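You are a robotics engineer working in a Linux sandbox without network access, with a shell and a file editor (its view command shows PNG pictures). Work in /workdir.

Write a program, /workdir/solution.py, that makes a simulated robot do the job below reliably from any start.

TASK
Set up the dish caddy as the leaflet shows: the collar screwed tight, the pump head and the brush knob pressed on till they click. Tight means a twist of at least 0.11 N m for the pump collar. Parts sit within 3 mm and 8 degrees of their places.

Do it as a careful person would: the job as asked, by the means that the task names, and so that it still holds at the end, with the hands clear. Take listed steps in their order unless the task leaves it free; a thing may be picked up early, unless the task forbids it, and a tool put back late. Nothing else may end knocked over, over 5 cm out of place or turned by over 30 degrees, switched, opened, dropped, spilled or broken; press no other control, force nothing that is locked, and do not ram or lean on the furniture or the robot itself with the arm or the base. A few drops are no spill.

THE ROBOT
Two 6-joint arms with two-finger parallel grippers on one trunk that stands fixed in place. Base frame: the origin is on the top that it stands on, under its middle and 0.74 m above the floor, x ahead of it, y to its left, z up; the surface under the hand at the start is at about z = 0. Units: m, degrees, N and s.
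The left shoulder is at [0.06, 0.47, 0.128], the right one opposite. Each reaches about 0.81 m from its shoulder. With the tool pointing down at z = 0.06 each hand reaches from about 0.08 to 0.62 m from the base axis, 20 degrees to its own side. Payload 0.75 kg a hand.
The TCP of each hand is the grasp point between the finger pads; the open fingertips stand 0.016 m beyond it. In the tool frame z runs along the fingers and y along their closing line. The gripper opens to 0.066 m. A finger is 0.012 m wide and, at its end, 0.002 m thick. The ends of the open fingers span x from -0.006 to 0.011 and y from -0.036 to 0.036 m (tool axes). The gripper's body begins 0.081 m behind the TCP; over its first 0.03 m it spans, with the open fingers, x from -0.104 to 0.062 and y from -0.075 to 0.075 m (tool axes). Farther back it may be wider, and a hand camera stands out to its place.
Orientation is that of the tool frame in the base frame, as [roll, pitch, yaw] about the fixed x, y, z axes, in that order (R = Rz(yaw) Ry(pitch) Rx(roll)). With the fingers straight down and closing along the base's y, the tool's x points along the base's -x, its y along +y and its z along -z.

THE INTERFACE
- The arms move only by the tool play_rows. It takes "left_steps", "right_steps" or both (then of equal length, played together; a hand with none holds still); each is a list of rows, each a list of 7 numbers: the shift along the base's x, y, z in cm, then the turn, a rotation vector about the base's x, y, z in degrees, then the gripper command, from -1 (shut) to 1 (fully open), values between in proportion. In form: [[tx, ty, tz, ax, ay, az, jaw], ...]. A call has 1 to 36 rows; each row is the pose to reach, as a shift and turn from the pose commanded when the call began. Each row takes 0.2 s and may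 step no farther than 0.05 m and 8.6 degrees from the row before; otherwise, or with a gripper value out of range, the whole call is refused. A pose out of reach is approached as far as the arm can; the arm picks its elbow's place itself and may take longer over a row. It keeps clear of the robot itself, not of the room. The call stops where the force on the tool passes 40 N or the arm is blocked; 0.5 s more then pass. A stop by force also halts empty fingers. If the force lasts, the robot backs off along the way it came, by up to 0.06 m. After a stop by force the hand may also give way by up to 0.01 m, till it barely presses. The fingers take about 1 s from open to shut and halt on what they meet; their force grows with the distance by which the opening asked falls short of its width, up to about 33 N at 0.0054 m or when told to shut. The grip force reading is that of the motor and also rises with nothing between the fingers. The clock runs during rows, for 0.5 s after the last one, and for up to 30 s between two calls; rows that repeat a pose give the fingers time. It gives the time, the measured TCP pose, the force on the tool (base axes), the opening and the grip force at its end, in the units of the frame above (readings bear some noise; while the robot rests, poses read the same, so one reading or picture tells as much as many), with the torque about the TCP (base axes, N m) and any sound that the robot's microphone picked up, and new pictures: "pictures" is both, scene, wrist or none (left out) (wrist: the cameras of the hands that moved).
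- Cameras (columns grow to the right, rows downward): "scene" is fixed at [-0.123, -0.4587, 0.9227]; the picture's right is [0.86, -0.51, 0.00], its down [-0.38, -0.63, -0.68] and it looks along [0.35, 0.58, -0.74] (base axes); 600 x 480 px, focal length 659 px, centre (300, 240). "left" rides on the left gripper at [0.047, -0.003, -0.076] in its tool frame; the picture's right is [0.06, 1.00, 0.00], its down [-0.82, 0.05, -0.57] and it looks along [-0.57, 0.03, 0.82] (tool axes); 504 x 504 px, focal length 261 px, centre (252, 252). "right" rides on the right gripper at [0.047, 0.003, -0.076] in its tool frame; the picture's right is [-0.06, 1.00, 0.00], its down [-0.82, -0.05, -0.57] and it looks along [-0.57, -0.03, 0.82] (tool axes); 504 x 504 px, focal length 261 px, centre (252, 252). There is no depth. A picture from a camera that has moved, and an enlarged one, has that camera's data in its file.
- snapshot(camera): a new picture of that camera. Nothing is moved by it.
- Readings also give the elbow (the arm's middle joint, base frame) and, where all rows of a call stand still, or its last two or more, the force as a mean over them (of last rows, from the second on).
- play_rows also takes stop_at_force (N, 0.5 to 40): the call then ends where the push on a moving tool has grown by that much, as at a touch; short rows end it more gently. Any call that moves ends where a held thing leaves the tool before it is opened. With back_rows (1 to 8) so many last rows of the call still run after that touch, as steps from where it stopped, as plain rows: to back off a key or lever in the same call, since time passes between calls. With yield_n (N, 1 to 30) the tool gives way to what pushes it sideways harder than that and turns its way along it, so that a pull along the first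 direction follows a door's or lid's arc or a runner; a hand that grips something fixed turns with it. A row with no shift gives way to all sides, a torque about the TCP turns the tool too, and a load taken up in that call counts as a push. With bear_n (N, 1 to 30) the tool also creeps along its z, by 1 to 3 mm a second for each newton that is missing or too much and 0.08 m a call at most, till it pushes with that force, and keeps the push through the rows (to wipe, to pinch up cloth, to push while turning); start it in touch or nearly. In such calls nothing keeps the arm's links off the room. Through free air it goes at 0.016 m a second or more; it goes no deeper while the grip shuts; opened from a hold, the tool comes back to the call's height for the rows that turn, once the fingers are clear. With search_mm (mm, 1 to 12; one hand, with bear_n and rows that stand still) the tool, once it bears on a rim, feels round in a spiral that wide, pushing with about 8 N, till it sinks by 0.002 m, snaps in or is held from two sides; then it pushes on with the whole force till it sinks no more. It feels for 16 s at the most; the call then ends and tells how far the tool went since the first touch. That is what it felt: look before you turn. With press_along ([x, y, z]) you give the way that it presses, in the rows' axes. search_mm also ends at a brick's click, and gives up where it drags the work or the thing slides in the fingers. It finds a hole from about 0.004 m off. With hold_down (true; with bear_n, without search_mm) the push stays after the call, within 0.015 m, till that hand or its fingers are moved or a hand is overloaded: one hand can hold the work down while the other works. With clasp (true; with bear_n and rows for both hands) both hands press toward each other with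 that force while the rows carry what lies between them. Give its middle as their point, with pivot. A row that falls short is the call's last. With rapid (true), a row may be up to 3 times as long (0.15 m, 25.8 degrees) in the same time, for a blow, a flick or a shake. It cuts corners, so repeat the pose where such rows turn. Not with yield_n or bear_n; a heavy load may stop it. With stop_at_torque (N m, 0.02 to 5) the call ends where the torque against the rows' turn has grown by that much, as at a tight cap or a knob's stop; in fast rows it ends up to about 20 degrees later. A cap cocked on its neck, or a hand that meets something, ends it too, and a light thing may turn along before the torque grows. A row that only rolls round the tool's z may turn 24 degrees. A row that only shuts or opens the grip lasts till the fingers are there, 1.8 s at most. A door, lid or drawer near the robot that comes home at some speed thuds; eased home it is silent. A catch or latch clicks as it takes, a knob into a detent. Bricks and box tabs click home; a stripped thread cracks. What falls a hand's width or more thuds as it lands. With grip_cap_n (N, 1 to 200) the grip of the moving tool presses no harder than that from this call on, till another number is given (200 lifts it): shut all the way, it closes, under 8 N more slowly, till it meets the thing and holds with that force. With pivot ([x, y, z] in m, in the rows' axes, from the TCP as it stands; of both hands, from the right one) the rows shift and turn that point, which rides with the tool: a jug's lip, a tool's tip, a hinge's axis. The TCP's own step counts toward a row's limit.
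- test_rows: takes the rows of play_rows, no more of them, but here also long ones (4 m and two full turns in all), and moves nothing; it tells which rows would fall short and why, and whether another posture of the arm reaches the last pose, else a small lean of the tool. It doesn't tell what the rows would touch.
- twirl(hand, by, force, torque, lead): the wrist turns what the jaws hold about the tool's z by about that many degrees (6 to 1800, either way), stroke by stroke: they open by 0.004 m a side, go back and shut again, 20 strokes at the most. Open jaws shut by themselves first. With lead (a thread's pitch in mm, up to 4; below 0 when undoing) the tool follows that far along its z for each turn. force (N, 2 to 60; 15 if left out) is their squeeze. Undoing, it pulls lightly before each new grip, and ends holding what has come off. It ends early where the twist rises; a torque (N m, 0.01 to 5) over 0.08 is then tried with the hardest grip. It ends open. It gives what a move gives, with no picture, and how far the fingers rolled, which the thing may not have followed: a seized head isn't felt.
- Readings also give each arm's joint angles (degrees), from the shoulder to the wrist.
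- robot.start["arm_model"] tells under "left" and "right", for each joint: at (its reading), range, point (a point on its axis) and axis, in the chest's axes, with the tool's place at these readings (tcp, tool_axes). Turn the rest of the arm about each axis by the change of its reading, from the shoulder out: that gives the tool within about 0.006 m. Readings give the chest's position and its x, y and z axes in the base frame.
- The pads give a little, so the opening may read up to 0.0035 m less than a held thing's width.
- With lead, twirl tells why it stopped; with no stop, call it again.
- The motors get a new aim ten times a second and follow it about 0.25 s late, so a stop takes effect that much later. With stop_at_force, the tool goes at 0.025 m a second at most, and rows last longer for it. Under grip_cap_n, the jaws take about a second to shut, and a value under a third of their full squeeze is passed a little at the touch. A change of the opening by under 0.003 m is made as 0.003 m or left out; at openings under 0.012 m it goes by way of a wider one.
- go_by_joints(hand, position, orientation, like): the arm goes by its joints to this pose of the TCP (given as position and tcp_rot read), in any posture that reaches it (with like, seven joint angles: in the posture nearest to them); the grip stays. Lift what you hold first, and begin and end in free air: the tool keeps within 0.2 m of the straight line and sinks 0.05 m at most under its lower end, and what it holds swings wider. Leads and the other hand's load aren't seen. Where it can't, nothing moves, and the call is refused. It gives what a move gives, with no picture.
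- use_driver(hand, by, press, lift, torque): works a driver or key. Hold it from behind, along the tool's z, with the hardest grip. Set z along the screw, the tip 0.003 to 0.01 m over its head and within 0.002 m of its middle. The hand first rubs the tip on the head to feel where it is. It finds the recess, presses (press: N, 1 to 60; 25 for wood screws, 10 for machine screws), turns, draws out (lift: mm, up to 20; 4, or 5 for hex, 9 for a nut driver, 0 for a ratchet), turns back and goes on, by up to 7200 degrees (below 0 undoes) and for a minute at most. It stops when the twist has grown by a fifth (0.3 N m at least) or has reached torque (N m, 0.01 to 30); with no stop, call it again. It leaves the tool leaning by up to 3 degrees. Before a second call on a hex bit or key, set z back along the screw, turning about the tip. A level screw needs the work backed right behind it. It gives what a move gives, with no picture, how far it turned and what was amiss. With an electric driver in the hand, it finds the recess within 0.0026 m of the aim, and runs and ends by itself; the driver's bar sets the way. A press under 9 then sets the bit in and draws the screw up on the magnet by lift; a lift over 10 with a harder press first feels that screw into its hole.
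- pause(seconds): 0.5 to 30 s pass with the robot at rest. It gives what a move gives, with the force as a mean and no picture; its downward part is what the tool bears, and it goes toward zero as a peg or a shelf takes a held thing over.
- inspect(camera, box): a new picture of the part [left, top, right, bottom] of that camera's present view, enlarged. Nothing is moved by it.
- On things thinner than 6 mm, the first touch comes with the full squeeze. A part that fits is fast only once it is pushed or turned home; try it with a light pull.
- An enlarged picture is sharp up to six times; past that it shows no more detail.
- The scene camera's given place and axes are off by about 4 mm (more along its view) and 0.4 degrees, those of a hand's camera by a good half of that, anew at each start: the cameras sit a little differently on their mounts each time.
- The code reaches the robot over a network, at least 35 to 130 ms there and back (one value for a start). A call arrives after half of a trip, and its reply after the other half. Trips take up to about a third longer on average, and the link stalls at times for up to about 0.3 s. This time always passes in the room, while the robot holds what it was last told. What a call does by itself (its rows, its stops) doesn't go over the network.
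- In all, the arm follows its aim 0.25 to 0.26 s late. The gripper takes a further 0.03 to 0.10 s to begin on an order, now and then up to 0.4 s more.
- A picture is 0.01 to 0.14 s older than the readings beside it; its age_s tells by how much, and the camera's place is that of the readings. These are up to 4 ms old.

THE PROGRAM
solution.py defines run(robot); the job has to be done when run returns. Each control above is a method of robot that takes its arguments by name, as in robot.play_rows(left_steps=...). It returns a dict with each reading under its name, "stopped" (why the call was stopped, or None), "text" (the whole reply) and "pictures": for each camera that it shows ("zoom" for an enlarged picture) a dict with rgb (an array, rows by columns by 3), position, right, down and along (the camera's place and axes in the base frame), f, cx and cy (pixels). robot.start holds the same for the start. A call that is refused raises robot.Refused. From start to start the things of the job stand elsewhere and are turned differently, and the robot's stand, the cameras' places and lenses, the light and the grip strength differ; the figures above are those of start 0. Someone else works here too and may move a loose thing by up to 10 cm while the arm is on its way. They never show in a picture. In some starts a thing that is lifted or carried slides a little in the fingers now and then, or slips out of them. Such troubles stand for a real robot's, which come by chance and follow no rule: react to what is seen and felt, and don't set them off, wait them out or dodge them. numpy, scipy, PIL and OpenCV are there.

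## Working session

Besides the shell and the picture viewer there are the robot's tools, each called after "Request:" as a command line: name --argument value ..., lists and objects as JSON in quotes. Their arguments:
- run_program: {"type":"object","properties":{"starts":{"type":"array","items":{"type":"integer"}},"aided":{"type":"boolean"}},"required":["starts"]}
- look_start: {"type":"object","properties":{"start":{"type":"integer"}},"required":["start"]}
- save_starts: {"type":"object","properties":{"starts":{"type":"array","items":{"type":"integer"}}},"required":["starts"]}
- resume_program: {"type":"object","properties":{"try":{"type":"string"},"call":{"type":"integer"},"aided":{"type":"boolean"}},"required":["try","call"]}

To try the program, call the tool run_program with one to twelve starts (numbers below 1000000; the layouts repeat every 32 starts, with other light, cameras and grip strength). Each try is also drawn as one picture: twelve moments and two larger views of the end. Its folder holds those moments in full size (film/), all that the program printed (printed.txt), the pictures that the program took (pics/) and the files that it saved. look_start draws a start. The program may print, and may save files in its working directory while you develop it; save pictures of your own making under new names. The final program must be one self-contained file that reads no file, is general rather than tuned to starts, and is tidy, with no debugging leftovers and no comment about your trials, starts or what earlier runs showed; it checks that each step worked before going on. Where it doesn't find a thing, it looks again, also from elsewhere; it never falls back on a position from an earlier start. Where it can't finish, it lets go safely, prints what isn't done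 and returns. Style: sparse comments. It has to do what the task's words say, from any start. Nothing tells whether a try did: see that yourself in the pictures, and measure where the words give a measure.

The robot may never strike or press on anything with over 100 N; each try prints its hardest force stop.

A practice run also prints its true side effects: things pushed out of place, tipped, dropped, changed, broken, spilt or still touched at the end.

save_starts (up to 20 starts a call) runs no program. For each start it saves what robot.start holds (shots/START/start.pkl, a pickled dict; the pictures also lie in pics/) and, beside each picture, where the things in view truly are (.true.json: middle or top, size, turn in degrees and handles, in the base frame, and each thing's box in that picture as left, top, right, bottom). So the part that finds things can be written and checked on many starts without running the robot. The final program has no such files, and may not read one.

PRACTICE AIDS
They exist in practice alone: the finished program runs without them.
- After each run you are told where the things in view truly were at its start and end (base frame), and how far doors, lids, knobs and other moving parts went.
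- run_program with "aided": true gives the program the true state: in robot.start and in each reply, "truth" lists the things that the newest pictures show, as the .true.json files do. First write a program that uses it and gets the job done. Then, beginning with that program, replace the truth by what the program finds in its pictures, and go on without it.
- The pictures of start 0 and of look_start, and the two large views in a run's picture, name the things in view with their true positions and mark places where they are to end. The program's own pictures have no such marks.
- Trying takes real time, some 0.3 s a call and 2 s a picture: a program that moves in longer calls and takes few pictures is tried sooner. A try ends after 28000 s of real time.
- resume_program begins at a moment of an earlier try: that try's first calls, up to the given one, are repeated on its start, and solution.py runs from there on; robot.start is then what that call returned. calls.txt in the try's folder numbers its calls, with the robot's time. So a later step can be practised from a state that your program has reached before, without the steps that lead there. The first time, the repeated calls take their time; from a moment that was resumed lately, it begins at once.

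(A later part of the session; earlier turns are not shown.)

```bash
cd /workdir; cat src/c_vision.py src/d_parts.py src/e_detect.py
```

```text
from a_geometry import *  #dev


# ------------------------------------------------------------------ vision

FINGER_OUTLINE = np.array([[15.0, 15.4, -15], [8.7, 1.6, 16.5], [8.7, 0, 16.5],
                           [-1.2, 0, 16.6], [-21.9, 5.8, -40]]) * MM
FINGER_BULK = np.array([[-1.2, 0, 16.6], [8.7, 0, 16.5], [8.7, 1.7, 16.5], [-1.2, 1.7, 16.6],
                        [-23, 5.5, -42], [22, 5.5, -42], [20, 27, -42], [-23, 27, -42],
                        [-22, 5.5, -65], [26, 5.5, -52], [26, 34, -42], [26, 90, -52]]) * MM


def grid(centre, half, cell, z):
    x, y = (c + np.arange(-round(h / cell), round(h / cell) + 1) * cell for c, h in zip(centre, half))
    return np.stack(np.meshgrid(x, y, [z]), axis=-1)[:, :, 0]


class View:
    """A picture and the frame of its camera."""

    def __init__(self, picture, camera, opening=None):
        self.rgb, self.f, self.camera = picture["rgb"], picture["f"], camera
        self.centre = np.array([picture["cx"], picture["cy"]]) - 0.5
        self.image = cv2.GaussianBlur(self.rgb.astype(np.float32), (0, 0), 0.6)
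        self.opening, self.range = opening, 1.6 if opening is None else 0.62
        self.clear = np.ones(self.rgb.shape[:2], np.uint8)
        if opening is not None:
            self.mask_fingers()
        self.grey = self.table_grey()
        self.glare = cv2.erode(self.image.min(axis=2), np.ones((5, 5))) > 232

    def mask_fingers(self):
        self.clear[:] = 1
        for side in (1, -1):
            corners = (FINGER_BULK + (0, self.opening / 2, 0)) * (1, side, 1)
            pixels = self.project(apply(inv(self.camera.T), corners))
            cv2.fillConvexPoly(self.clear, cv2.convexHull(np.round(pixels).astype(np.int32)), 0)
        margin = 2 * int(1.5 + self.f / 260) + 1
        self.clear = cv2.erode(self.clear, np.ones((margin, margin), np.uint8))

    def project(self, points):
        return points[..., :2] / np.maximum(points[..., 2:], 1e-3) * self.f + self.centre

    def pixels(self, points):
        return self.project(apply(inv(self.camera.world()), points))

    def shows(self, pixels):
        h, w = self.clear.shape
        x, y = np.moveaxis(np.round(np.clip(pixels, 0, (w - 1, h - 1))).astype(int), -1, 0)
        return (x > 2) & (y > 2) & (x < w - 3) & (y < h - 3) & (self.clear[y, x] > 0)

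    def dazzled(self, pixels):
        return self.glare[tuple(np.round(pixels).astype(int).T[::-1])]

    def sample(self, pixels):
        pixels = pixels.astype(np.float32)
        return cv2.remap(self.image, pixels[..., 0], pixels[..., 1], cv2.INTER_CUBIC,
                         borderMode=cv2.BORDER_REPLICATE)

    def colours(self, pixels):
        """Chroma and log brightness, taken against the grey of the table."""
        colour = np.maximum(self.sample(pixels) + 4, 1) / (self.grey + 4)
        total = colour.sum(axis=-1, keepdims=True)
        return np.concatenate([-np.diff(colour, axis=-1) / total, np.log(total / 3)], axis=-1)

    def table_grey(self):
        pixels = self.pixels(grid((0.22, 0.2), (0.24, 0.36), 0.008, 0.0)).reshape(-1, 2)
        colour = self.sample(pixels[None])[0][self.shows(pixels)]
        colour = colour[(np.ptp(colour, axis=1) < 0.2 * colour.max(axis=1)) & (colour.max(axis=1) > 70)]
        return np.median(colour, axis=0) if len(colour) > 20 else np.array([150.0, 148, 140])

    def normals(self, T, edges):
        pixels = self.project(apply(T, edges[:, :3]))
        along = unit(self.project(apply(T, edges[:, :3] + edges[:, 3:6] * 1e-4)) - pixels)
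        return pixels, np.c_[along[:, 1], -along[:, 0]]

    def slopes(self, pixels, normal, offsets):
        """The change of colour across each edge sample, at these offsets along its normal."""
        line = pixels[:, None] + normal[:, None] * offsets[None, :, None]
        along = np.c_[-normal[:, 1], normal[:, 0]][:, None]
        profile = sum(self.sample(line + k * along) for k in (-1.2, 0, 1.2)) / 3
        return profile[:, 2:] - profile[:, :-2], profile[:, 1:-1]


def peak(strength, score, offsets):
    """Place and height of the best local maximum in each row."""
    is_peak = (strength[:, 1:-1] >= strength[:, :-2]) & (strength[:, 1:-1] > strength[:, 2:])
    score = score[:, 1:-1] * is_peak
    k, rows = score.argmax(axis=1) + 1, np.arange(len(score))
    a, b, c = strength[rows, k - 1], strength[rows, k], strength[rows, k + 1]
    place = offsets[k] + np.clip(0.25 * (a - c) / np.minimum(a - 2 * b + c, -1e-6), -0.25, 0.25)
    return place, b * (score.max(axis=1) > 0)


class Match:
    """Edge samples of a frame, each with the line in the picture that it should lie on."""

    def __init__(self, view, frame, points, targets, normal, weight):
        self.view, self.frame, self.points = view, frame, points
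        self.targets, self.normal, self.weight = targets, normal, weight

    def residuals(self):
        in_camera = apply(inv(self.view.camera.world()) @ self.frame.world(), self.points)
        return np.sum((self.view.project(in_camera) - self.targets) * self.normal, axis=1), in_camera

    def linearise(self, columns, size):
        error, p = self.residuals()
        slope = np.c_[self.normal, -np.sum(self.normal * p[:, :2], axis=1) / p[:, 2]] * self.view.f / p[:, 2:]
        J = np.zeros((len(error), size))
        for sign, frame in ((1, self.frame), (-1, self.view.camera)):
            for link in frame.chain():
                if link.unknown in columns:
                    T = inv(link.world()) @ self.view.camera.world()
                    push = slope @ T[:3, :3].T
                    J[:, columns[link.unknown]] += sign * np.c_[push, np.cross(apply(T, p), push)] @ link.sensitivity()
        return error, J

    def support(self, tolerance=0.8):
        """The weight of the samples that lie on an edge in the picture."""
        return np.sum(self.weight * np.exp(-(self.residuals()[0] / tolerance) ** 2))


def visible_edges(view, thing, others):
    T, eye = thing.world(), view.camera.world()[:3, 3]
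    edges = thing.shape.edges(apply(inv(T), eye))
    in_camera = apply(inv(view.camera.world()) @ T, edges[:, :3])
    edges = edges[view.shows(view.project(in_camera)) & (in_camera[:, 2] > 0.02)]
    for other in dict.fromkeys([thing, *others]):
        if len(edges):
            back = inv(other.world())
            edges = edges[~other.shape.hides(apply(back @ T, edges[:, :3]), apply(back, eye))]
    return edges


def match_edges(view, frame, edges, reach):
    pixels, normal = view.normals(inv(view.camera.world()) @ frame.world(), edges)
    offsets = np.arange(-np.ceil(reach) - 1, np.ceil(reach) + 1.01, 0.5)
    strength = np.linalg.norm(view.slopes(pixels, normal, offsets)[0], axis=2)
    offsets = offsets[1:-1]
    place, height = peak(strength, np.sqrt(strength) * np.exp(-(offsets / reach) ** 2), offsets)
    targets = pixels + normal * place[:, None]
    weight = edges[:, 6] * np.clip((height - 2) / 10, 0, 1) * view.shows(targets)
    return Match(view, frame, edges[:, :3], targets, normal, weight)


def solve(matches, priors, scale, rounds=2):
    """Correct the unknowns, each given with its prior mean and spread, so that the matches agree."""
    stiffness = np.concatenate([sigma for _, sigma in priors.values()]) ** -2.0
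    ends = np.cumsum([0] + [len(sigma) for _, sigma in priors.values()])
    columns = {unknown: slice(a, b) for unknown, a, b in zip(priors, ends, ends[1:])}
    for _ in range(rounds):
        H = np.diag(stiffness)
        b = stiffness * np.concatenate([unknown.deviation(mean) for unknown, (mean, _) in priors.items()])
        for match in matches:
            error, J = match.linearise(columns, len(b))
            weight = match.weight / (1 + (error / scale) ** 2) ** 2
            H += J.T @ (J * weight[:, None])
            b += J.T @ (weight * error)
        step = np.linalg.solve(H, -b)
        for unknown, column in columns.items():
            unknown.correct(step[column])


def refine(sightings, priors, reaches):
    """Fit edges given as (view, frame, samples), narrowing the search step by step."""
    for reach in reaches:
        matches = [match_edges(view, frame, edges, reach) for view, frame, edges in sightings]
        solve(matches, priors, reach / 2)
    return matches


def placement(picture):
    axes = np.array([picture["right"], picture["down"], picture["along"]]).T
    return pose(picture["position"], Rotation.from_matrix(axes).as_matrix())


def finger_edges(opening):
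    """The fingers' outline, directed so that the normals point off the fingers."""
    edges = []
    for side in (1, -1):
        a, b, _, _, e = corners = (FINGER_OUTLINE + (0, opening / 2, 0)) * (1, side, 1)
        for start, end, n in ((b, a, 14), (corners[3], corners[2], 6), (e, corners[3], 20)):
            edges.append(segment(start + (end - start) * 0.06, end - (end - start) * 0.06, n)
                         * [1, 1, 1, side, side, side, 1])
    return np.vstack(edges)


def find_mount(pictures, nominal):
    """Where the camera sits on the hand, from the fingers in (picture, opening) pairs."""
    hand = Frame(np.eye(4))
    camera = Frame(nominal, hand)
    views = [(View(picture, camera), finger_edges(opening)) for picture, opening in pictures]
    for reach in (16, 10, 6, 3, 2, 2):
        matches = []
        for view, edges in views:
            pixels, normal = view.normals(inv(camera.T), edges)
            offsets = np.arange(-reach - 1, reach + 1.01, 0.5)
            slope, colour = view.slopes(pixels, normal, offsets)
            rise = slope.mean(axis=2) * (colour.mean(axis=2) - slope.mean(axis=2) / 2 < 120)
            place, height = peak(rise, np.maximum(rise, 0), offsets[1:-1])
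            matches.append(Match(view, hand, edges[:, :3], pixels + normal * place[:, None], normal,
                                 np.clip(height / 25, 0, 1) ** 2))
        solve(matches, {camera: (nominal, spread(4, 4, 0.45, 0.45))}, max(0.5, reach * 0.3), 3)
    return camera.T
from c_vision import *  #dev


# ------------------------------------------------------------------- parts

def well(at, floor, top, *section):
    return Loft(ring(floor, *section, edge=0), ring(top, *section), ring(top + 5, *section, edge=0),
                at=(at, 0), hole=True)


def sponge_shape(width):
    return Shape(Loft(ring(1.5, 3.2, width / 2, 32.7, 0.5), ring(70.1, 3.2, width / 2, 32.7)))


SHAPES = {
    "caddy": Shape(Loft(ring(0, 11, 97.7, 46.8, 0), ring(34, 10.4, 97.7, 46.8), sides=0),
                   well(-64, 6, 34, 4.5, 25.5, 25.5), well(4, 20, 34, 27.5), well(68, 6, 34, 3.4, 19.5, 38.5),
                   step=3),
    "bottle": Shape(Loft(ring(1.5, 4.8, 24.8, 24.8, 0.5), ring(86.7, 4.8, 24.8, 24.8)),
                    Loft(ring(86.7, 12.3, edge=0.3), ring(102.8, 12.3)), well(0, 20, 102.8, 8.3), step=3),
    "holder": Shape(Loft(ring(0, 22, edge=0.5), ring(45.9, 22)), well(0, 8, 45.9, 4.5)),
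    "pump": Shape(Loft(ring(0, 2.9, edge=0), ring(64, 2.9, edge=0), ring(70.5, 7.7, edge=0.5), ring(91, 7.7, edge=0)),
                  Loft(ring(91, 12.3, edge=0), ring(92.2, 12.3)),
                  Loft(ring(92.2, 6, edge=0), ring(110.3, 6, edge=0.5)),
                  Loft(ring(110.3, 4, edge=0), ring(120, 4, edge=0.5))),
    "collar": Shape(Loft(ring(0, 16.1, edge=0.7), ring(15.7, 16.1)), well(0, -1, 15.7, 6.2)),
    "head": Shape(Loft(ring(0, 10.5, edge=0.5), ring(17.5, 10.4)),
                  Loft(ring(12, 1, 3.5, 13.5, 0.3), ring(16.3, 1, 3.5, 13.5), at=(0, -21.6))),
    "cup": Shape(Loft(ring(1.5, 27, edge=0.5), ring(25.8, 27)), well(0, 3, 25.8, 23.6)),
    "brush": Shape(Loft(ring(0, 20, edge=0), ring(23.5, 20, edge=0), sides=0),
                   Loft(ring(23.5, 22), ring(34.4, 22), ring(36.5, 20.2, edge=0)),
                   Loft(ring(36.5, 6, edge=0.5), ring(45.3, 6, edge=0.5))),
    "knob": Shape(Loft(ring(1.5, 16.8, edge=0.7), ring(18.2, 16.8, edge=0), ring(25.7, 14.2))),
    "basket": Shape(Loft(ring(1.5, 3, 18.9, 37.9, 0.5), ring(45.9, 3, 18.9, 37.9)), well(0, 3, 45.9, 1, 16.9, 35.9)),
    "sponge": sponge_shape(27.6),
}


class Part:
    """What a part looks like from above.

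    face is the height of its top outline in mm, tint its red-green and green-blue
    chroma, shade its log brightness against the table with the spread of that, and
    symmetry how many times it repeats in a full turn (0 for a round one).
    """

    def __init__(self, name, face, tint, shade, symmetry):
        self.name, self.shape, self.face = name, SHAPES[name], face * MM
        self.tint, self.shade, self.symmetry = np.array(tint), shade, symmetry

    def likeness(self, colours):
        size = np.linalg.norm(self.tint)
        along = self.tint / size
        off = colours[..., :2] - self.tint
        chi = ((off @ along / (0.014 + 0.25 * size)) ** 2 + (off @ (-along[1], along[0]) / (0.016 + 0.1 * size)) ** 2
               + ((colours[..., 2] - self.shade[0]) / self.shade[1]) ** 2)
        return (1 + chi / 4) ** -2


PARTS = {part.name: part for part in (
    Part("caddy", 34, (-0.055, -0.027), (-0.1, 0.6), 1),
    Part("bottle", 86.7, (0.21, 0.11), (-0.5, 0.5), 4),
    Part("holder", 45.9, (0.085, 0.115), (-0.12, 0.4), 0),
    Part("pump", 92.2, (-0.001, -0.006), (0.2, 0.3), 0),
    Part("collar", 15.7, (-0.002, -0.016), (-0.95, 0.4), 0),
    Part("head", 17, (-0.003, -0.016), (0.3, 0.3), 1),
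    Part("cup", 25.8, (-0.003, -0.007), (0.05, 0.5), 0),
    Part("brush", 34.4, (0.067, 0.119), (0.0, 0.35), 0),
    Part("knob", 24, (-0.2, 0.107), (-0.22, 0.4), 0),
    Part("basket", 45.9, (-0.004, -0.013), (-0.15, 0.6), 2),
    Part("sponge", 70.1, (0.183, 0.2), (-0.18, 0.35), 2),
)}


IN_HOLDER = pose((0, 0, 8 * MM))


class Thing(Frame):
    """A part at its place; home is the pose that a seat or a hand holds it in."""

    def __init__(self, name, T, parent=None):
        super().__init__(T, parent)
        self.name, self.part, self.shape = name, PARTS[name], SHAPES[name]
        self.home = T if parent else None

    def attach(self, parent):
        super().attach(parent)
        self.home, self.shape = None, SHAPES[self.name]

    def grip(self, T, pad):
        self.T = self.home = T
        self.pivot = inv(T) @ pose(pad)

    def squeeze(self, width):
        if self.name == "sponge":
            self.shape = sponge_shape(max(width / MM - 0.4, 7))
from d_parts import *  #dev


# --------------------------------------------------------------- detection

ABOVE = np.array([0, 0, 10.0])


class Stencil:
    """The outline and the footprint of a part in a resting pose, seen from straight above."""

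    def __init__(self, part, rest, level, symmetry):
        self.part, self.rest, self.level, self.symmetry = part, rest, level, symmetry
        shape, eye = part.shape, apply(inv(rest), ABOVE)
        self.cell = 3 * MM if shape.radius > 0.08 else 1.5 * MM
        edges = shape.edges(eye)
        edges = edges[~shape.hides(edges[:, :3], eye)]
        points, along = apply(rest, edges[:, :3]), edges[:, 3:6] @ rest[:3, :3].T
        self.points, self.angles = points[:, :2], np.arctan2(along[:, 0], -along[:, 1])
        self.weights = edges[:, 6] * np.exp(-((points[:, 2] - level) / 0.008) ** 2) * np.hypot(*along[:, :2].T)
        self.reach = np.hypot(*apply(rest, shape.skin)[:, :2].T).max()
        cells = grid((0, 0), (self.reach, self.reach), self.cell, -MM).reshape(-1, 3)
        self.footprint = cells[shape.hides(apply(inv(rest), cells), eye), :2]
        count = int(2 * np.pi * self.reach / (3 * self.cell) / symmetry) if symmetry else 1
        self.yaws = np.arange(count) * 2 * np.pi / count / max(symmetry, 1)

    def kernel(self, points, values, yaw):
        half = int(self.reach / self.cell) + 2
        x, y = np.round(points @ pose(yaw=yaw)[:2, :2].T / self.cell).astype(int).T + half
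        kernel = np.zeros((2 * half + 1, 2 * half + 1), np.float32)
        np.add.at(kernel, (y, x), values)
        return kernel

    def search(self, view, centre, half, count=3):
        """The poses in this patch of the table where the part fits best."""
        cells = grid(centre, np.add(half, self.reach), self.cell, self.level)
        pixels = view.pixels(cells)
        seen = view.shows(pixels) & (np.linalg.norm(cells - view.camera.world()[:3, 3], axis=2) < view.range)
        likeness = (self.part.likeness(view.colours(pixels)) * seen).astype(np.float32)
        likely = cv2.blur(likeness, (7, 7)) > 0.4
        if not likely.any():
            return []
        border = int(2 * self.reach / self.cell)
        window = tuple(slice(max(k.min() - border, 0), k.max() + border) for k in np.nonzero(likely))
        cells, pixels, seen, likeness = cells[window], pixels[window], seen[window], likeness[window]
        fields = edge_directions(view.sample(pixels), seen)
        best, best_yaw = np.zeros(seen.shape, np.float32), np.zeros(seen.shape)
        for yaw in self.yaws:
            angles = 2 * (self.angles + yaw)
            outline = sum(correlate(field, self.kernel(self.points, self.weights * wave(angles), yaw))
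                          for field, wave in zip(fields, (np.cos, np.sin))) / self.weights.sum()
            score = outline * correlate(likeness, self.kernel(self.footprint, 1 / len(self.footprint), yaw))
            best_yaw[score > best] = yaw
            best = np.maximum(best, score)
        best *= np.all(np.abs(cells[..., :2] - centre) <= half, axis=2)
        peaks = np.argwhere((best == ndimage.maximum_filter(best, 9)) & (best > max(0.04, 0.4 * best.max())))
        peaks = sorted(map(tuple, peaks), key=lambda k: -best[k])[:count]
        return [pose((*cells[k][:2], 0), yaw=best_yaw[k]) @ self.rest for k in peaks]

    def colour_fit(self, view, T):
        flat = T @ inv(self.rest)
        pixels = view.pixels(apply(flat, np.c_[self.footprint, np.full(len(self.footprint), self.level)]))
        seen = view.shows(pixels)
        return self.part.likeness(view.colours(pixels[None])[0])[seen].sum() / max(seen.sum(), 1), seen.mean()


def correlate(image, kernel):
    return cv2.filter2D(image, -1, kernel, borderType=cv2.BORDER_CONSTANT)


def edge_directions(image, seen):
    """Cosine and sine of twice the gradient's direction, fading out on faint edges."""
    dx, dy = (cv2.Sobel(image, -1, *order) / 8 for order in ((1, 0), (0, 1)))
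    xx, yy, xy = (dx * dx).sum(axis=2), (dy * dy).sum(axis=2), (dx * dy).sum(axis=2)
    scale = cv2.erode(seen.astype(np.float32), np.ones((3, 3))) / (xx + yy + 80)
    return [cv2.GaussianBlur(field * scale, (0, 0), 0.7) for field in (xx - yy, 2 * xy)]


STANDING = {name: Stencil(part, np.eye(4), part.face, part.symmetry) for name, part in PARTS.items()}


def judge(view, thing, stencil, others=(), freedom=spread(4, 2, 0.5, 6)):
    """Fit a supposed thing to the picture; returns how well it agrees and how much of it shows."""
    colour, seen = stencil.colour_fit(view, thing.world())
    if seen < 0.3:
        return 0.0, 0.0
    edges = visible_edges(view, thing, others)
    if len(edges) < 12:
        return 0.0, 0.0
    size = view.f * 0.004 / np.linalg.norm(thing.world()[:3, 3] - view.camera.world()[:3, 3])
    match, = refine([(view, thing, edges)], {thing: (thing.T, freedom)}, (size + 1.5, size / 2 + 1.5, 2))
    return match.support() / edges[:, 6].sum() * np.sqrt(stencil.colour_fit(view, thing.world())[0]), seen
```

```bash
cd /workdir; cat src/f_plan.py src/g_scene.py
```

```text
from e_detect import *  #dev
from b_arm import *  #dev


# ---------------------------------------------------------------- planning

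BODY = np.array([[[-32, -75, -105], [30, 75, -72]], [[-112, -22, -135], [-60, 22, -85]],
                 [[-60, -22, -135], [-30, 22, -98]], [[30, -12, -95], [62, 12, -70]],
                 [[-32, -32, -240], [32, 32, -100]]]) * MM
FINGER = np.array([[-72, -22, 24, 26], [-45, -28, 28, 26], [-15, -16, 17, 15.5], [16.5, -3, 9.5, 2.2]]) * MM
PAD = np.array([2.0, 0, 11.5]) * MM
STRIP, CLUTTER = (-0.1, 0.6), 0.105  # beside this strip of y stand other jobs' things, up to that height


def box_distance(*beyond):
    beyond = np.stack(beyond)
    return np.linalg.norm(np.maximum(beyond, 0), axis=0) + np.minimum(beyond.max(axis=0), 0)


def gripper_distance(points, opening, fingers=True):
    x, y, z = points[..., 0], np.abs(points[..., 1]), points[..., 2]
    distances = [box_distance(np.maximum(a[0] - x, x - b[0]), y - b[1], np.maximum(a[2] - z, z - b[2]))
                 for a, b in BODY]
    if fingers:
        back, front, thick = (np.interp(z, FINGER[:, 0], FINGER[:, k]) for k in (1, 2, 3))
        y = y - opening / 2
        distances.append(box_distance(np.maximum(back - x, x - front), np.maximum(-y, y - thick),
                                      np.maximum(FINGER[0, 0] - z, z - FINGER[-1, 0])))
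    return np.min(distances, axis=0)


def gripper_corners(opening):
    corners = [corner for box in BODY for corner in itertools.product(*box.T)]
    return np.array(corners + [(x, side * (opening / 2 + thick), z) for z, back, front, thick in FINGER
                               for x in (back, front) for side in (1, -1)])


def carry(poses, points):
    return points @ np.swapaxes(poses[:, :3, :3], 1, 2) + poses[:, None, :3, 3]


def clearance(poses, opening, obstacles, held=None, tips=1):
    """The gap around the gripper, and what it holds, at each tool pose; at the fingertips it counts tips times."""

    def worth(points):
        return np.interp(points[..., 2], (-0.06, -0.005), (1, tips))

    corners = gripper_corners(opening)
    if held:
        corners = np.vstack([corners, apply(held.T, held.shape.skin)])
    weights, over_table = worth(corners), np.interp(corners[:, 2], (-0.06, -0.005), (2, 8))
    corners, inverses = carry(poses, corners), np.linalg.inv(poses)
    gap = np.full(len(poses), 1.0)
    for thing in obstacles:
        T = thing.world()
        if np.linalg.norm(poses[:, :2, 3] - T[:2, 3], axis=1).min() < 0.22 + thing.shape.radius:
            skin = carry(inverses, apply(T, thing.shape.skin))
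            gap = np.min([gap, (thing.shape.distance(apply(inv(T), corners)) * weights).min(axis=1),
                          (gripper_distance(skin, opening) * worth(skin)).min(axis=1)], axis=0)
            if held:
                gap = np.minimum(gap, held.shape.distance(apply(inv(held.T), skin)).min(axis=1))
    body = corners[:, :8 * len(BODY)]
    outside = np.maximum(np.minimum(body[..., 1] - STRIP[0], STRIP[1] - body[..., 1]), body[..., 2] - CLUTTER)
    return np.min([gap, (corners[..., 2] * over_table).min(axis=1), outside.min(axis=1).clip(0.004)], axis=0)


def fixture(position, *lofts):
    frame = Frame(pose(position))
    frame.shape = Shape(*lofts, step=5)
    return frame


def robot_fixtures(arms):
    """The robot's own body, with the margin that the arms keep from it."""
    trunk = fixture((0, 0, 0), Loft(ring(0, 62), ring(55, 62), ring(75, 35)),
                    Loft(ring(60, 100), ring(115, 97), ring(160, 80), ring(250, 65), ring(400, 40), at=(-90, 0)))
    base = Loft(ring(0, 100), ring(22, 100), *(ring(z, 92) for z in range(25, 186, 20)))
    return [trunk] + [fixture((*arm.shoulder[:2], 0), base) for arm in arms]


def leaflet_fixture(foot, y):
    """A card that stands like a tent, with its near foot at that x."""
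    return fixture((foot + 0.0965, y, 0), Loft(*(ring(z, 1, 96.5 - 0.36 * z, 220) for z in range(0, 266, 22))))


def grasp_pose(tip, yaw, lean, pad=PAD):
    """The tool in a part's frame, with the fingertips at that height on its axis."""
    height = tip + FINGER[-1, 0] - pad[2] + 4 * MM * abs(np.sin(lean))
    return pose((0, 0, height), yaw=yaw) @ pose(rotation=turn((0, -lean, 0))) @ DOWN @ pose(-pad)


def lowest(arm, T):
    points = gripper_corners(arm.opening)
    if arm.held:
        points = np.vstack([points, apply(arm.held.T, arm.held.shape.skin)])
    return apply(T, points)[:, 2].min()


def lifted(arm, T, level):
    """Joints for this pose raised to a level, drawn in or leant where the arm is too short."""
    T = up(T, max(level - lowest(arm, T), 0))
    out = unit((T[:3, 3] - arm.shoulder) * (1, 1, 0))
    for inward, lean in sorted(itertools.product(np.arange(0, 0.2, 0.01), np.arange(0, 31, 5) * DEG),
                               key=lambda option: option[0] + 0.15 * option[1]):
        q = arm.joints(pose(T[:3, 3] - out * inward, turn(np.cross(out, (0, 0, lean))) @ T[:3, :3]))
        if arm.allows(q):
            return q
    return None


def route(arm, target, obstacles, floor):
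    """Stations in joint space on the lowest clear way to the target."""
    goal, best = arm.joints(target), (-np.inf, None)
    if not arm.allows(goal):
        raise Trouble("out of reach")
    for level in np.arange(floor, 0.33, 0.02):
        rise, fall = lifted(arm, arm.tool(arm.q), level), lifted(arm, target, level)
        if rise is None or fall is None:
            continue
        shares = np.linspace(0, 1, int(arm.length(rise, fall) / 0.015) + 2)
        poses = np.array([arm.tool(rise + (fall - rise) * share) for share in shares])
        gap = clearance(poses, arm.opening, obstacles, arm.held).min()
        if gap > best[0]:
            best = gap, (rise, fall, goal)
        if gap > 0.02:
            break
    if best[0] < 0.003:
        raise Trouble("no clear way")
    return best[1]


def posture_costs(arm, stages, obstacles):
    """How poor each option is, given as stages of (tool poses, opening) that it passes through."""
    cost = np.zeros(len(stages[0][0]))
    for poses, opening in stages:
        q = arm.joints(poses)
        room = np.nan_to_num(np.minimum(q - arm.LOW, arm.HIGH - q).min(axis=1))
        fine = (room > 2 * DEG) & np.isfinite(cost)
        gap = np.zeros(len(poses))
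        if fine.any():
            gap[fine] = clearance(poses[fine], opening, obstacles, tips=6)
        worst = 3 * np.exp(-room.clip(0) / (8 * DEG)) + 6 * np.exp(-gap.clip(0) / 0.008)
        cost = np.where(gap > 0, np.maximum(cost, worst), np.inf)
    return cost + 0.15 * np.abs(np.nan_to_num(q[:, 5]))
from f_plan import *  #dev


# ------------------------------------------------------------------- scene

WORK_AREA = (0.24, 0.2), (0.3, 0.4)
SURVEY = ((-10, 0.16, 0.3, -10), (-20, 0.19, 0.36, 0), (-40, 0.16, 0.3, -10),
          (-60, 0.39, 0.3, -10), (-60, 0.43, 0.3, 10), (-80, 0.35, 0.3, -10))
SECOND_SURVEY = ((-75, 0.3, 0.22, 0, 90), (-70, 0.45, 0.2, 10, -90), (-55, 0.47, 0.2, 20, 90),
                 (-45, 0.4, 0.22, 0, 150), (-25, 0.33, 0.22, 0, -120), (0, 0.28, 0.22, 0, 100))
HAND_PLAY = spread(0.8, 0.8, 0.2, 0.2)
ON_TABLE = spread(2, 0.3, 0.05, 2)
ON_SEAT = spread(0.3, 0.15, 0.4, 0.4)
LOOSE = spread(1.5, 1.5, 1.5, 1.5)
IN_HAND = np.array([0.3 * MM, 0.3 * MM, 0.1 * MM, 0.4 * DEG, DEG, 1.5 * DEG])
SLIDING = IN_HAND * (10, 2, 25, 2, 4, 1.5)
DOUBTFUL, CONVINCING = 0.3, 0.45
STRETCHED = 21 * DEG


def levelled(T):
    return pose((*T[:2, 3], 0), yaw=yaw_of(T))


def find_leaflets(views):
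    """The leaflets show as long steps from the table's grey up to white."""
    cell, span = 0.002, 210
    cells = grid((0.5, 0.05), (0.1, 0.6), cell, 0.0)
    rises, counts = 0.0, 0.5
    for view in views:
        pixels = view.pixels(cells)
        seen = view.shows(pixels) & (np.linalg.norm(cells - view.camera.world()[:3, 3], axis=2) < view.range)
        light, both = view.colours(pixels)[..., 2], seen[:, 4:] & seen[:, :-4]
        rises = rises + np.clip(light[:, 4:] - light[:, :-4], -0.1, 0.35) * (light[:, :-4] > -0.6) * both
        counts = counts + both
    score, found = ndimage.uniform_filter1d(rises / counts, span, axis=0), []
    while score.max() > 0.03:
        row = score.max(axis=1).argmax()
        column = np.argmax(score[row] > 0.7 * score[row].max())
        found.append(leaflet_fixture(*cells[row, column + 3, :2]))
        score[max(row - span, 0):row + span] = 0
    return found


class Scene:
    """Where the things are, as far as the pictures have shown."""

    def __init__(self, robot):
        self.left, self.right = self.arms = Arm(robot, "left"), Arm(robot, "right")
        self.fixtures = robot_fixtures(self.arms)
        self.things = {}
        self.robot = robot  #dev

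    def obstacles(self, *but):
        return self.fixtures + [thing for thing in self.things.values() if not set(but) & set(thing.chain())]

    def picture(self, arm):
        arm.play([arm.aim], pictures="wrist")
        return View(arm.reply["pictures"][arm.side], Frame(arm.mount, arm.hand), arm.width)

    def go(self, arm, target, floor=0.15):
        if arm.q[2] < STRETCHED and not arm.held and arm.hand.world()[2, 3] > 0.2:
            arm.fold()
        stations = route(arm, target, self.obstacles(arm.held), floor)
        arm.hand.T = np.eye(4)
        arm.travel(*stations)

    def view_from(self, arm, target):
        self.go(arm, target, 0.17)
        return self.picture(arm)

    def station(self, arm, bearing, radius, height, lean, roll=0):
        """A tool pose by its bearing from the shoulder; the right arm's is mirrored."""
        above = pose(arm.shoulder * (1, 1, 0), yaw=bearing * DEG * np.sign(arm.shoulder[1]))
        return above @ pose((radius, 0, height), turn((0, -lean * DEG, 0))) @ DOWN @ pose(yaw=roll * DEG)

    def overhead(self, arm, point, height, roll):
        """A pose over the point, or as near to that as reach and the obstacles allow."""
        x, y = point[:2] - arm.shoulder[:2]
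        for inward in np.arange(0, 0.2, 0.02):
            T = self.station(arm, np.arctan2(y, x) / DEG * np.sign(arm.shoulder[1]), np.hypot(x, y) - inward,
                             height, 150 * inward, roll)
            if arm.allows(arm.joints(T)) and clearance(T[None], OPEN, self.obstacles(arm.held), arm.held)[0] > 0.025:
                return T
        raise Trouble("no place to look from")

    def park(self, arm):
        if not arm.parked:
            self.go(arm, self.station(arm, 0, 0.27, 0.3, 0), 0.27)
            arm.parked = True

    def measure_mount(self, arm):
        pictures = []
        for opening in (0.012, 0.035, OPEN):
            arm.grip(opening, pictures="wrist")
            pictures.append((arm.reply["pictures"][arm.side], arm.width))
        arm.mount = find_mount(pictures, inv(arm.links(arm.q)[-1]) @ placement(pictures[-1][0]))

    def candidates(self, name, views, centre, half):
        """Supposed places of a thing with their marks, the best first."""
        stencil, found, known = STANDING[name], [], self.things.get(name)
        riders = [thing for thing in self.things.values() if known in thing.chain()[1:]]
        others = [thing for thing in self.things.values() if known not in thing.chain()]
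        for view in views:
            for T in stencil.search(view, centre, half):
                thing = Thing(name, T)
                load = [Thing(rider.name, inv(known.world()) @ rider.world(), thing) for rider in riders]
                mark, seen = judge(view, thing, stencil, others + load)
                found.append((mark * min(1.0, 0.25 + seen), thing, view))
        return sorted(found, key=lambda entry: -entry[0])

    def sightings(self, view, things):
        found = []
        for thing in things:
            edges = visible_edges(view, thing, self.things.values())
            edges = edges[~view.dazzled(view.pixels(apply(thing.world(), edges[:, :3])))]
            if len(edges) > 8:
                found.append((view, thing, edges))
        return found

    def anchor(self, view, thing):
        """Set a view's hand so that the thing shows where it is known to be."""
        hand = view.camera.parent
        for mark, seen, _ in self.candidates(thing.name, [view], thing.T[:2, 3], (0.06, 0.06)):
            spin = wrap(yaw_of(seen.T) - yaw_of(thing.T), 2 * np.pi / (thing.part.symmetry or 360))
            if mark > 0.2 and abs(spin) < 20 * DEG:
                shown = seen.T @ pose(yaw=yaw_of(thing.T) + spin - yaw_of(seen.T))
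                hand.T = inv(hand.parent.world()) @ thing.T @ inv(shown) @ hand.world()
                match, = refine(self.sightings(view, [thing]), {hand: (hand.T, spread(10, 10, 3, 3))}, (6, 4, 3, 2))
                if match.support() > 0.5 * len(match.weight) > 30:
                    return match
        hand.T = np.eye(4)
        return None

    def priors(self, arm, views, things):
        priors = {arm: (np.zeros(18), arm.ERROR_SPREAD)}
        priors.update({view.camera.parent: (np.eye(4), HAND_PLAY / 2) for view in views})
        priors.update({thing: (levelled(thing.T), spread(30, 0.01, 0.01, 10)) for thing in things})
        return priors

    def gauge(self, arm, views, thing, free=()):
        """Calibrate the arm on a thing, as seen in these views."""
        used, matches = [], []
        for view in views:
            match = self.anchor(view, thing)
            if match:
                used.append(view)
                matches.append(match)
                solve(matches, self.priors(arm, used, free), 30, 2)
                solve(matches, self.priors(arm, used, free), 1.5, 2)
        dev_note("gauged", len(used), "of", len(views))  #dev
        if len(used) < 2:
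            arm.error = np.zeros(18)
            raise Trouble(f"the {thing.name} doesn't show well enough")

    def survey(self, stations):
        arm, self.things = self.left, {}
        self.park(self.right)
        self.go(arm, self.station(arm, *SURVEY[0]), 0.27)
        self.measure_mount(arm)
        views = [self.view_from(arm, self.station(arm, *place)) for place in stations]
        found = self.candidates("caddy", views, *WORK_AREA)
        if not found:
            raise Trouble("the caddy isn't in sight")
        _, caddy, first = found[0]
        caddy.T, self.things["caddy"] = levelled(caddy.T), caddy
        views.sort(key=lambda view: view is not first)
        views += [self.view_from(arm, self.overhead(arm, caddy.T[:3, 3], height, roll))
                  for height, roll in ((0.22, -120), (0.19, 100))]
        self.gauge(arm, views, caddy, [caddy])
        self.identify([name for name in PARTS if name not in ("caddy", "pump")], views, *WORK_AREA)
        standing = [thing for thing in self.things.values() if not thing.parent]
        sightings = [entry for view in views for entry in self.sightings(view, standing)]
        refine(sightings, self.priors(arm, views, standing), (5, 4, 3, 2, 2))
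        self.fixtures = robot_fixtures(self.arms) + find_leaflets(views)

    def identify(self, names, views, centre, half):
        """Give each name the place that most views agree on, and no place to two things."""
        ranked, wanted = [], set(names)
        for name in names:
            for mark, thing, _ in self.candidates(name, views, centre, half)[:5]:
                marks = [(mark, 1.0)] + [self.opinion(view, thing) for view in views if
                                         np.linalg.norm(view.camera.world()[:3, 3] - thing.T[:3, 3]) < view.range]
                marks, seen = np.array(marks).T
                ranked.append(((mark + marks @ seen / seen.sum()) / 2, thing))
        for mark, thing in sorted(ranked, key=lambda entry: -entry[0]):
            taken = any(other.shape.distance(apply(inv(other.world()), thing.T[:3, 3] + (0, 0, 0.01))) < 0.012
                        for other in self.things.values() if other.chain()[-1] in self.standing(wanted))
            if thing.name in wanted and not taken and mark > DOUBTFUL:
                wanted.remove(thing.name)
                self.enter(thing)
                dev_note("found", thing.name, round(100 * mark), thing.T[:2, 3] / MM)  #dev
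        return not wanted

    def standing(self, but=()):
        return [thing for thing in self.things.values() if not thing.parent and thing.name not in but]

    def enter(self, found):
        thing = self.things.setdefault(found.name, found)
        thing.attach(None)
        period = 2 * np.pi / (thing.part.symmetry or 360)
        thing.T = levelled(found.T) @ pose(yaw=period * round((yaw_of(thing.T) - yaw_of(found.T)) / period))
        if thing.name == "holder" and "pump" not in self.things:
            self.things["pump"] = Thing("pump", IN_HOLDER, thing)

    def opinion(self, view, thing):
        trial, known = Thing(thing.name, thing.T), self.things.get(thing.name)
        others = [other for other in self.things.values() if known not in other.chain()]
        mark, seen = judge(view, trial, STANDING[thing.name], others)
        if thing.name in ("holder", "brush") and "pump" not in self.things:
            pump, shown = judge(view, Thing("pump", trial.T @ IN_HOLDER), STANDING["pump"], [trial])
            if shown:
                mark += (pump - 0.3) * (0.6 if thing.name == "holder" else -0.6)
        return mark, seen

    def find(self, name):
        """Look for a thing round its last place, then all over the table."""
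        arm, views = self.left, []
        if name in self.things:
            place = self.things[name].world()[:3, 3]
            for roll in (-90, 90):
                views.append(self.view_from(arm, self.overhead(arm, place, 0.19 + 0.1 * bool(arm.held), roll)))
            if self.identify([name], views, place[:2], (0.13, 0.13)):
                return
        for stations in (SURVEY, SECOND_SURVEY):
            views += [self.view_from(arm, self.station(arm, *place)) for place in stations]
            if self.identify([name], views, *WORK_AREA):
                return
        raise Trouble(f"the {name} isn't in sight")

    def belief(self, thing):
        """The pose that a thing is expected in, and how far it may be from that."""
        if thing.home is not None:
            return thing.home, ON_SEAT if isinstance(thing.parent, Thing) else IN_HAND
        if thing.parent or tilt_of(thing.T) > 3 * DEG:
            return thing.T, LOOSE
        return levelled(thing.T), ON_TABLE

    def look(self, arm):
        """Take a picture and fit the hand and the things in it; returns the view and the things' marks."""
        view = self.picture(arm)
        if arm.has_lost_hold():
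            raise Trouble(f"the {arm.held.name} slipped out")
        if arm.held:
            arm.held.squeeze(arm.width)
        return view, self.fit(arm, view)

    def fit(self, arm, view):
        near = [thing for thing in self.things.values()
                if np.linalg.norm(thing.world()[:2, 3] - arm.hand.world()[:2, 3]) < 0.18]
        sightings = self.sightings(view, near)
        before = {thing: thing.T for _, thing, _ in sightings}
        priors = {arm.hand: (np.eye(4), HAND_PLAY), **{thing: self.belief(thing) for thing in before}}
        refine(sightings, priors, (8, 6, 4, 3))
        sightings = self.sightings(view, before)
        matches = refine(sightings, priors, (2, 2))
        marks = {thing: match.support() / edges[:, 6].sum() for match, (_, thing, edges) in zip(matches, sightings)}
        for thing, T in before.items():
            if marks.get(thing, 0) < DOUBTFUL:
                thing.T = T
        dev_look(self, arm, view, marks)  #dev
        return marks

    def refit(self, view, thing, starts, freedom=2 * LOOSE):
        """Fit a thing and its riders from each of these poses in its parent; keep the best and return its mark."""
        thing.T, tried = starts[0], []
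        sightings = self.sightings(view, [other for other in self.things.values() if thing in other.chain()])
        if not sightings:
            return 0.0
        for T in starts:
            thing.T = T
            matches = refine(sightings, {thing: (T, freedom)}, (6, 4, 2))
            mark = sum(match.support() for match in matches) / sum(edges[:, 6].sum() for *_, edges in sightings)
            tried.append((mark - 0.05 * bool(tried), thing.T))
        mark, T = max(tried, key=lambda entry: entry[0])
        thing.T = T if mark > DOUBTFUL else starts[0]
        return mark
```

```bash
cd /workdir; sed -n 1,300p src/h_job.py
```

```text
from g_scene import *  #dev


# --------------------------------------------------------------------- job

class Step:
    """One step of the leaflet; lengths in mm.

    The part goes to seat (x, z) on its base and passes a rim at each of the heights in gates;
    below the height inside it is safe to let go. It is gripped across width with the
    fingertips at height tip, at one of yaws and within leans, and the grip may read less by give.
    A loose part has room to lie off centre on its seat.
    """

    def __init__(self, name, base, seat, gates, inside, tip, width, force,
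                 yaws=range(0, 360, 15), leans=(-36, 36), give=4, clicks=False, loose=False):
        self.name, self.base, self.seat = name, base, pose((seat[0] * MM, 0, seat[1] * MM))
        self.gates, self.inside = np.array(gates) * MM, inside * MM
        self.tip, self.width, self.give, self.force = tip * MM, width * MM, give * MM, force
        self.yaws, self.leans = np.array(yaws) * DEG, np.arange(leans[0], leans[1] + 1, 6) * DEG
        self.clicks, self.loose = clicks, loose
        self.wide, self.ajar = min(self.width + 0.024, OPEN), self.width + 0.007
        self.hover = SHAPES[name].height - self.tip + 0.03


STEPS = (
    Step("bottle", "caddy", (-64, 6), [28], 10, 50, 50, 33, (0, 90, 180, 270)),
    Step("pump", "bottle", (0, 13), [90], 8, 95, 12, 25, leans=(-24, 24)),
    Step("collar", "pump", (0, 86), [34, 10], 4, 3, 32.5, 25, leans=(-18, 18)),
    Step("head", "pump", (0, 110.5), [10], 7.5, 3, 21, 60, (70, 90, 110, 250, 270, 290), (-18, 18), clicks=True),
    Step("cup", "caddy", (4, 20), [14], 6, 16, 54, 15, leans=(-24, 24)),
    Step("brush", "cup", (0, 3), [23], 10, 25, 44, 20, leans=(-24, 24), loose=True),
    Step("knob", "brush", (0, 36.5), [9], 6, 5, 34, 60, leans=(-18, 18), clicks=True),
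    Step("basket", "caddy", (68, 6), [28], 12, 32, 38, 15, (90, 270)),
    Step("sponge", "basket", (0, 3), [43], 15, 52, 28, 6, (90, 270), (-12, 30), give=20, loose=True),
)
STEP_OF = {step.name: step for step in STEPS}
LEANS = np.arange(-36, 37, 6) * DEG
NUDGES = np.array([(0, 0), (0, 0), (1.3, 0), (-1.3, 0), (0, 1.3), (0, -1.3), (2.5, 0), (-2.5, 0)]) * MM
PITCH, THREAD = 3.3 * MM, 730 * DEG
FIRM, TIGHT = 0.17, 0.27  # readings in N m, which include the wrist's own friction
EASY = 3.5


def on_seat(seat, T):
    """The seat's pose, turned about its axis as T is."""
    return seat @ pose(yaw=yaw_of(inv(seat) @ T))


class Seat(Frame):
    """Where a part is to go: on a base, or on the table."""

    def __init__(self, T, base=None, gates=(0.0,), inside=0.0035):
        super().__init__(T, base)
        self.gates, self.inside = gates, inside


class Plan:
    """A grasp in the part's frame, and the turn of the part on its seat that goes with it."""

    def __init__(self, cost, grasp, spin):
        self.cost, self.grasp, self.spin = cost, grasp, spin


class Job(Scene):

    def __init__(self, robot):
        super().__init__(robot)
        self.done, self.mishaps, self.turned = [], [], 0.0

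    def seat(self, step):
        base, T = self.things[step.base], step.seat
        if step.name == "head":
            T = T @ pose(yaw=yaw_of(self.things["caddy"].world()) - yaw_of(base.world()))
        return Seat(T, base, step.gates, step.inside)

    def lift_for(self, thing):
        if not thing.parent:
            return 0.015
        return thing.parent.world()[2, 3] + thing.parent.shape.height - thing.world()[2, 3] + 0.008

    def aversion(self, poses):
        """A cost on tool poses like those in which something has gone wrong."""
        return sum(2 * np.exp(-np.sum(((poses - T) * (3, 3, 3, 15)) ** 2, axis=(1, 2))) for T in self.mishaps)

    def plan(self, arm, step, seat):
        thing, obstacles = self.things[step.name], self.obstacles(self.things[step.name])
        leans = step.leans if seat.parent else LEANS
        grasps = np.array([grasp_pose(step.tip, yaw, lean) for yaw in step.yaws for lean in leans])
        taking, giving = thing.world() @ grasps, seat.world() @ grasps
        take = posture_costs(arm, [(taking, step.wide), (back(taking, step.hover / 2), step.wide),
                                   (back(taking, step.hover), step.wide),
                                   (up(taking, self.lift_for(thing)), step.width)], obstacles)
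        give = posture_costs(arm, [(giving, step.ajar), (back(giving, step.hover), step.ajar),
                                   (up(giving, seat.gates[0] + 0.026), step.width)], obstacles)
        shape = len(step.yaws), len(leans)
        take, give = take + self.aversion(taking), give + self.aversion(giving)
        cost = take.reshape(shape)[:, None] + give.reshape(shape) + ((leans - leans.mean()) / (24 * DEG)) ** 2
        turns = step.yaws[:, None] - step.yaws
        if thing.part.symmetry:
            cost[np.abs(wrap(turns, 2 * np.pi / thing.part.symmetry)) > DEG] = np.inf
        i, j, k = np.unravel_index(cost.argmin(), cost.shape)
        plan = Plan(cost.min(), grasps[i * shape[1] + k], -turns[i, j])
        plan.info = np.round([cost.min(), step.yaws[i] / DEG, step.yaws[j] / DEG, leans[k] / DEG], 1)  #dev
        return plan

    def spots(self, arm, thing):
        """Free places on the table that this arm and the left one reach well, the nearest first."""
        cells = grid((0.26, 0.22), (0.14, 0.26), 0.02, 0.0).reshape(-1, 3)
        room = np.min([other.shape.distance(apply(inv(other.world()), cells + (0, 0, 0.01)))
                       for other in self.obstacles(thing)], axis=0) - thing.shape.radius
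        reaches = np.array([np.hypot(*(cells - each.shoulder)[:, :2].T) for each in (arm, self.left)])
        cost = (np.linalg.norm(cells - thing.world()[:3, 3], axis=1) - 3 * room.clip(max=0.06)
                + 4 * (reaches - 0.48).clip(0).sum(axis=0) + 4 * (0.25 - reaches[1]).clip(0))
        cost[room < 0.02], spots = np.inf, []
        while len(spots) < 4 and np.isfinite(cost.min()):
            cell = cells[cost.argmin()]
            cost[np.linalg.norm(cells - cell, axis=1) < 0.06] = np.inf
            spots.append(cell)
        return spots

    def relays(self, step):
        """Ways to set the part down nearer first, each as (cost, arm, seat)."""
        thing = self.things[step.name]
        for arm in self.arms:
            for spot in self.spots(arm, thing):
                bearing = np.arctan2(*(spot - self.left.shoulder)[1::-1])
                for yaw in (0, 45, 90, 135) if thing.part.symmetry == 2 else (0, 180):
                    seat = Seat(pose(spot, yaw=bearing + yaw * DEG))
                    first = self.plan(arm, step, seat)
                    if np.isfinite(first.cost):
                        place, thing.T = thing.T, seat.T @ pose(yaw=first.spin)
                        second = self.plan(self.left, step, self.seat(step))
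                        thing.T = place
                        yield first.cost / 2 + second.cost + (2 if arm is self.right else 1), arm, seat

    def bring_nearer(self, step):
        thing, direct = self.things[step.name], self.plan(self.left, step, self.seat(step))
        if direct.cost < EASY or thing.parent:
            return
        cost, arm, seat = min(self.relays(step), key=lambda relay: relay[0], default=(np.inf, None, None))
        dev_note("relay?", direct.cost, cost, arm and arm.side, seat and seat.T[:2, 3] / MM)  #dev
        if cost >= direct.cost:
            return
        if arm is self.right:
            self.park(self.left)
            self.prepare(arm, thing)
        self.put(arm, step, seat, self.pick(arm, step, seat))
        self.release(arm, step, seat)
        if arm is self.right:
            self.park(arm)

    def prepare(self, arm, thing):
        """Calibrate the second arm on the thing that it is to fetch."""
        if arm.mount is None:
            self.measure_mount(arm)
        arm.error = np.zeros(18)
        self.gauge(arm, [self.view_from(arm, self.overhead(arm, thing.T[:3, 3], 0.17, roll))
                         for roll in (-100, 0, 100)], thing)

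    def sight(self, arm, thing):
        """Look at a thing, and at what it stands on; returns whether that is still where it was."""
        view, marks = self.look(arm)
        root = thing.chain()[-1]
        if max(marks.get(thing, 0), marks.get(root, 0)) > CONVINCING + 0.1:
            return view, True
        was = root.T
        if root.parent is None and self.identify([root.name], [view], was[:2, 3], (0.12, 0.12)):
            marks = self.fit(arm, view)
            if max(marks.get(thing, 0), marks.get(root, 0)) > CONVINCING:
                return view, np.linalg.norm(root.T[:3, 3] - was[:3, 3]) < 0.012
        root.T = was
        self.search_for(root.name)
        return view, False

    def search_for(self, name):
        self.park(self.right)
        self.find(name)

    def pick(self, arm, step, seat):
        thing = self.things[step.name]
        arm.opening = step.wide
        for _ in range(3):
            plan = self.plan(arm, step, seat)
            dev_note("plan", step.name, plan.info)  #dev
            if not np.isfinite(plan.cost):
                raise Trouble("there is no way to grip it")
            self.go(arm, back(thing.world() @ plan.grasp, step.hover), 0.08)
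            if self.sight(arm, thing)[1]:
                break
            if arm is self.right:
                raise Trouble("it has been moved")
        else:
            raise Trouble("it doesn't show clearly")
        target = thing.world() @ plan.grasp
        arm.move(back(target, step.hover - 0.02), within=1.5 * MM)
        arm.move(target, within=MM)
        self.close(arm, step)
        lift = self.lift_for(thing)
        thing.attach(arm.hand)
        arm.held, arm.hold = thing, step.width - step.give - MM
        thing.grip(pose((0, -self.grip_offset(thing, plan), 0)) @ thing.T, PAD)
        self.look(arm)
        dev_note("in hand", untwist(plan.grasp @ thing.T) / spread(1, 1, 1, 1))  #dev
        arm.retreat(up(arm.hand.world(), lift))
        return plan.spin

    @staticmethod
    def close(arm, step):
        arm.relax()
        arm.grip(0, grip_cap_n=step.force)
        arm.grip(0)
        dev_note("gripped", arm.width / MM, arm.reply[arm.side + "_grasp_force"])  #dev
        if not -step.give < arm.width - step.width < 0.003:
            raise Trouble("the grip missed it")

    @staticmethod
    def grip_offset(thing, plan):
        """How far the gripped point was off the middle between the fingers."""
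        return apply(thing.T, apply(plan.grasp, PAD))[1]

    def check_slide(self, arm, view):
        """Find the held part again, wherever it has slid to between the fingers."""
        thing, was = arm.held, arm.held.T
        down = unit(-arm.hand.world()[2, :3] * (1, 0, 1))
        fits = [(self.refit(view, thing, [was], IN_HAND) + 0.1, thing.home)]
        for drops, swings in (((0, -5, 5), (0, -8, 8)), (range(0, 37, 6), (0, -16, 16, -28, 28, -40, 40))):
            for drop, swing in itertools.product(drops, swings):
                slid = pose(PAD + down * drop * MM, turn((0, swing * DEG, 0))) @ pose(-PAD) @ was
                mark = self.refit(view, thing, [shifted(slid, (x * MM, 0, 0)) for x in (0, -4, 4)], SLIDING)
                fits.append((mark * (mark > CONVINCING - 0.1), thing.T))
            mark, T = max(fits, key=lambda fit: fit[0])
            if mark > CONVINCING + 0.1:
                break
        thing.grip(T, PAD)
        if T is fits[0][1]:
            thing.T = was
        dev_note("slide", round(100 * fits[0][0] - 10), round(100 * mark), untwist(inv(pose(PAD)) @ thing.T @ inv(was) @ pose(PAD)) / spread(1, 1, 1, 1))  #dev

    def over(self, arm, seat, height, nudge=(0, 0)):
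        """The tool pose that has the held part this far above the seat, and nudged along the hand's x and y."""
        thing = arm.held
        spin = yaw_of(inv(seat.world()) @ thing.world())
        if thing.part.symmetry:
            spin -= wrap(spin, 2 * np.pi / thing.part.symmetry)
        T = seat.world() @ pose((0, 0, height), yaw=spin) @ inv(thing.T)
        return shifted(T, T[:3, :2] @ nudge * (1, 1, 0))

    def height_over(self, arm, seat):
        return (inv(seat.world()) @ arm.held.world())[2, 3]

    def line_up(self, arm, seat, height, nudge):
        for _ in range(4):
            target, foot = self.over(arm, seat, height, nudge), arm.held.T[:3, 3]
            arm.move(target, within=0.6 * MM, point=foot)
            self.look(arm)
            off = arm.miss(self.over(arm, seat, height, nudge), arm.held.T[:3, 3])
            dev_note("offer", height / MM, off / MM)  #dev
            if np.hypot(*off[:2]) < 0.9 * MM:
                return

    def lower(self, arm, seat, gate, end, nudge):
        """Feel the way down through a gate; returns the height that the part has come to."""
        aim = reached = self.height_over(arm, seat)
        while aim > (end if end > 0 else -0.009) and not arm.clicked:
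            lag = reached - aim
            if lag > (0.002 if reached < 0.002 else 0.004):
                break
            free = lag < 0.002 and aim < gate - 0.002
            aim = max(aim - 0.01, end) if free and aim > end + 0.003 else min(aim - 0.003, gate - 0.001)
            arm.follow(arm.line(self.over(arm, seat, aim, nudge), 0.006))
            reached = self.height_over(arm, seat)
            dev_note("down", aim / MM, arm.miss(self.over(arm, seat, aim), arm.held.T[:3, 3]) / MM, np.array(arm.reply[arm.side + "_force"]))  #dev
        return reached

    def put(self, arm, step, seat, spin):
        """Carry the held part over its seat and let it down until it rests there."""
        thing, top = arm.held, seat.gates[0]
        for _ in range(3):
            self.go(arm, seat.world() @ pose((0, 0, top + 0.024), yaw=spin) @ inv(thing.T), 0.03)
            view, in_place = self.sight(arm, seat.parent) if seat.parent else (self.look(arm)[0], True)
            if in_place:
                break
        else:
            raise Trouble(f"the {seat.parent.name} doesn't show clearly")
        self.check_slide(arm, view)
        arm.clicked = False
        for nudge in NUDGES:
            resting = self.over(arm, seat, 0.0)
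            if seat.parent and clearance(resting[None], arm.width, self.obstacles(thing))[0] < -MM:
                raise Trouble("it has slid in the fingers")
            for gate, end in zip(seat.gates, [*(np.array(seat.gates[1:]) + 0.006), 0.0]):
                self.line_up(arm, seat, gate + 0.004, nudge)
                reached = self.lower(arm, seat, gate, end, nudge)
                if reached > end + 0.0035:
                    break
            self.check_slide(arm, self.look(arm)[0])
            dev_note("rests at", reached / MM, self.height_over(arm, seat) / MM)  #dev
            if arm.clicked or max(reached, self.height_over(arm, seat) - MM) < seat.inside:
                return
```

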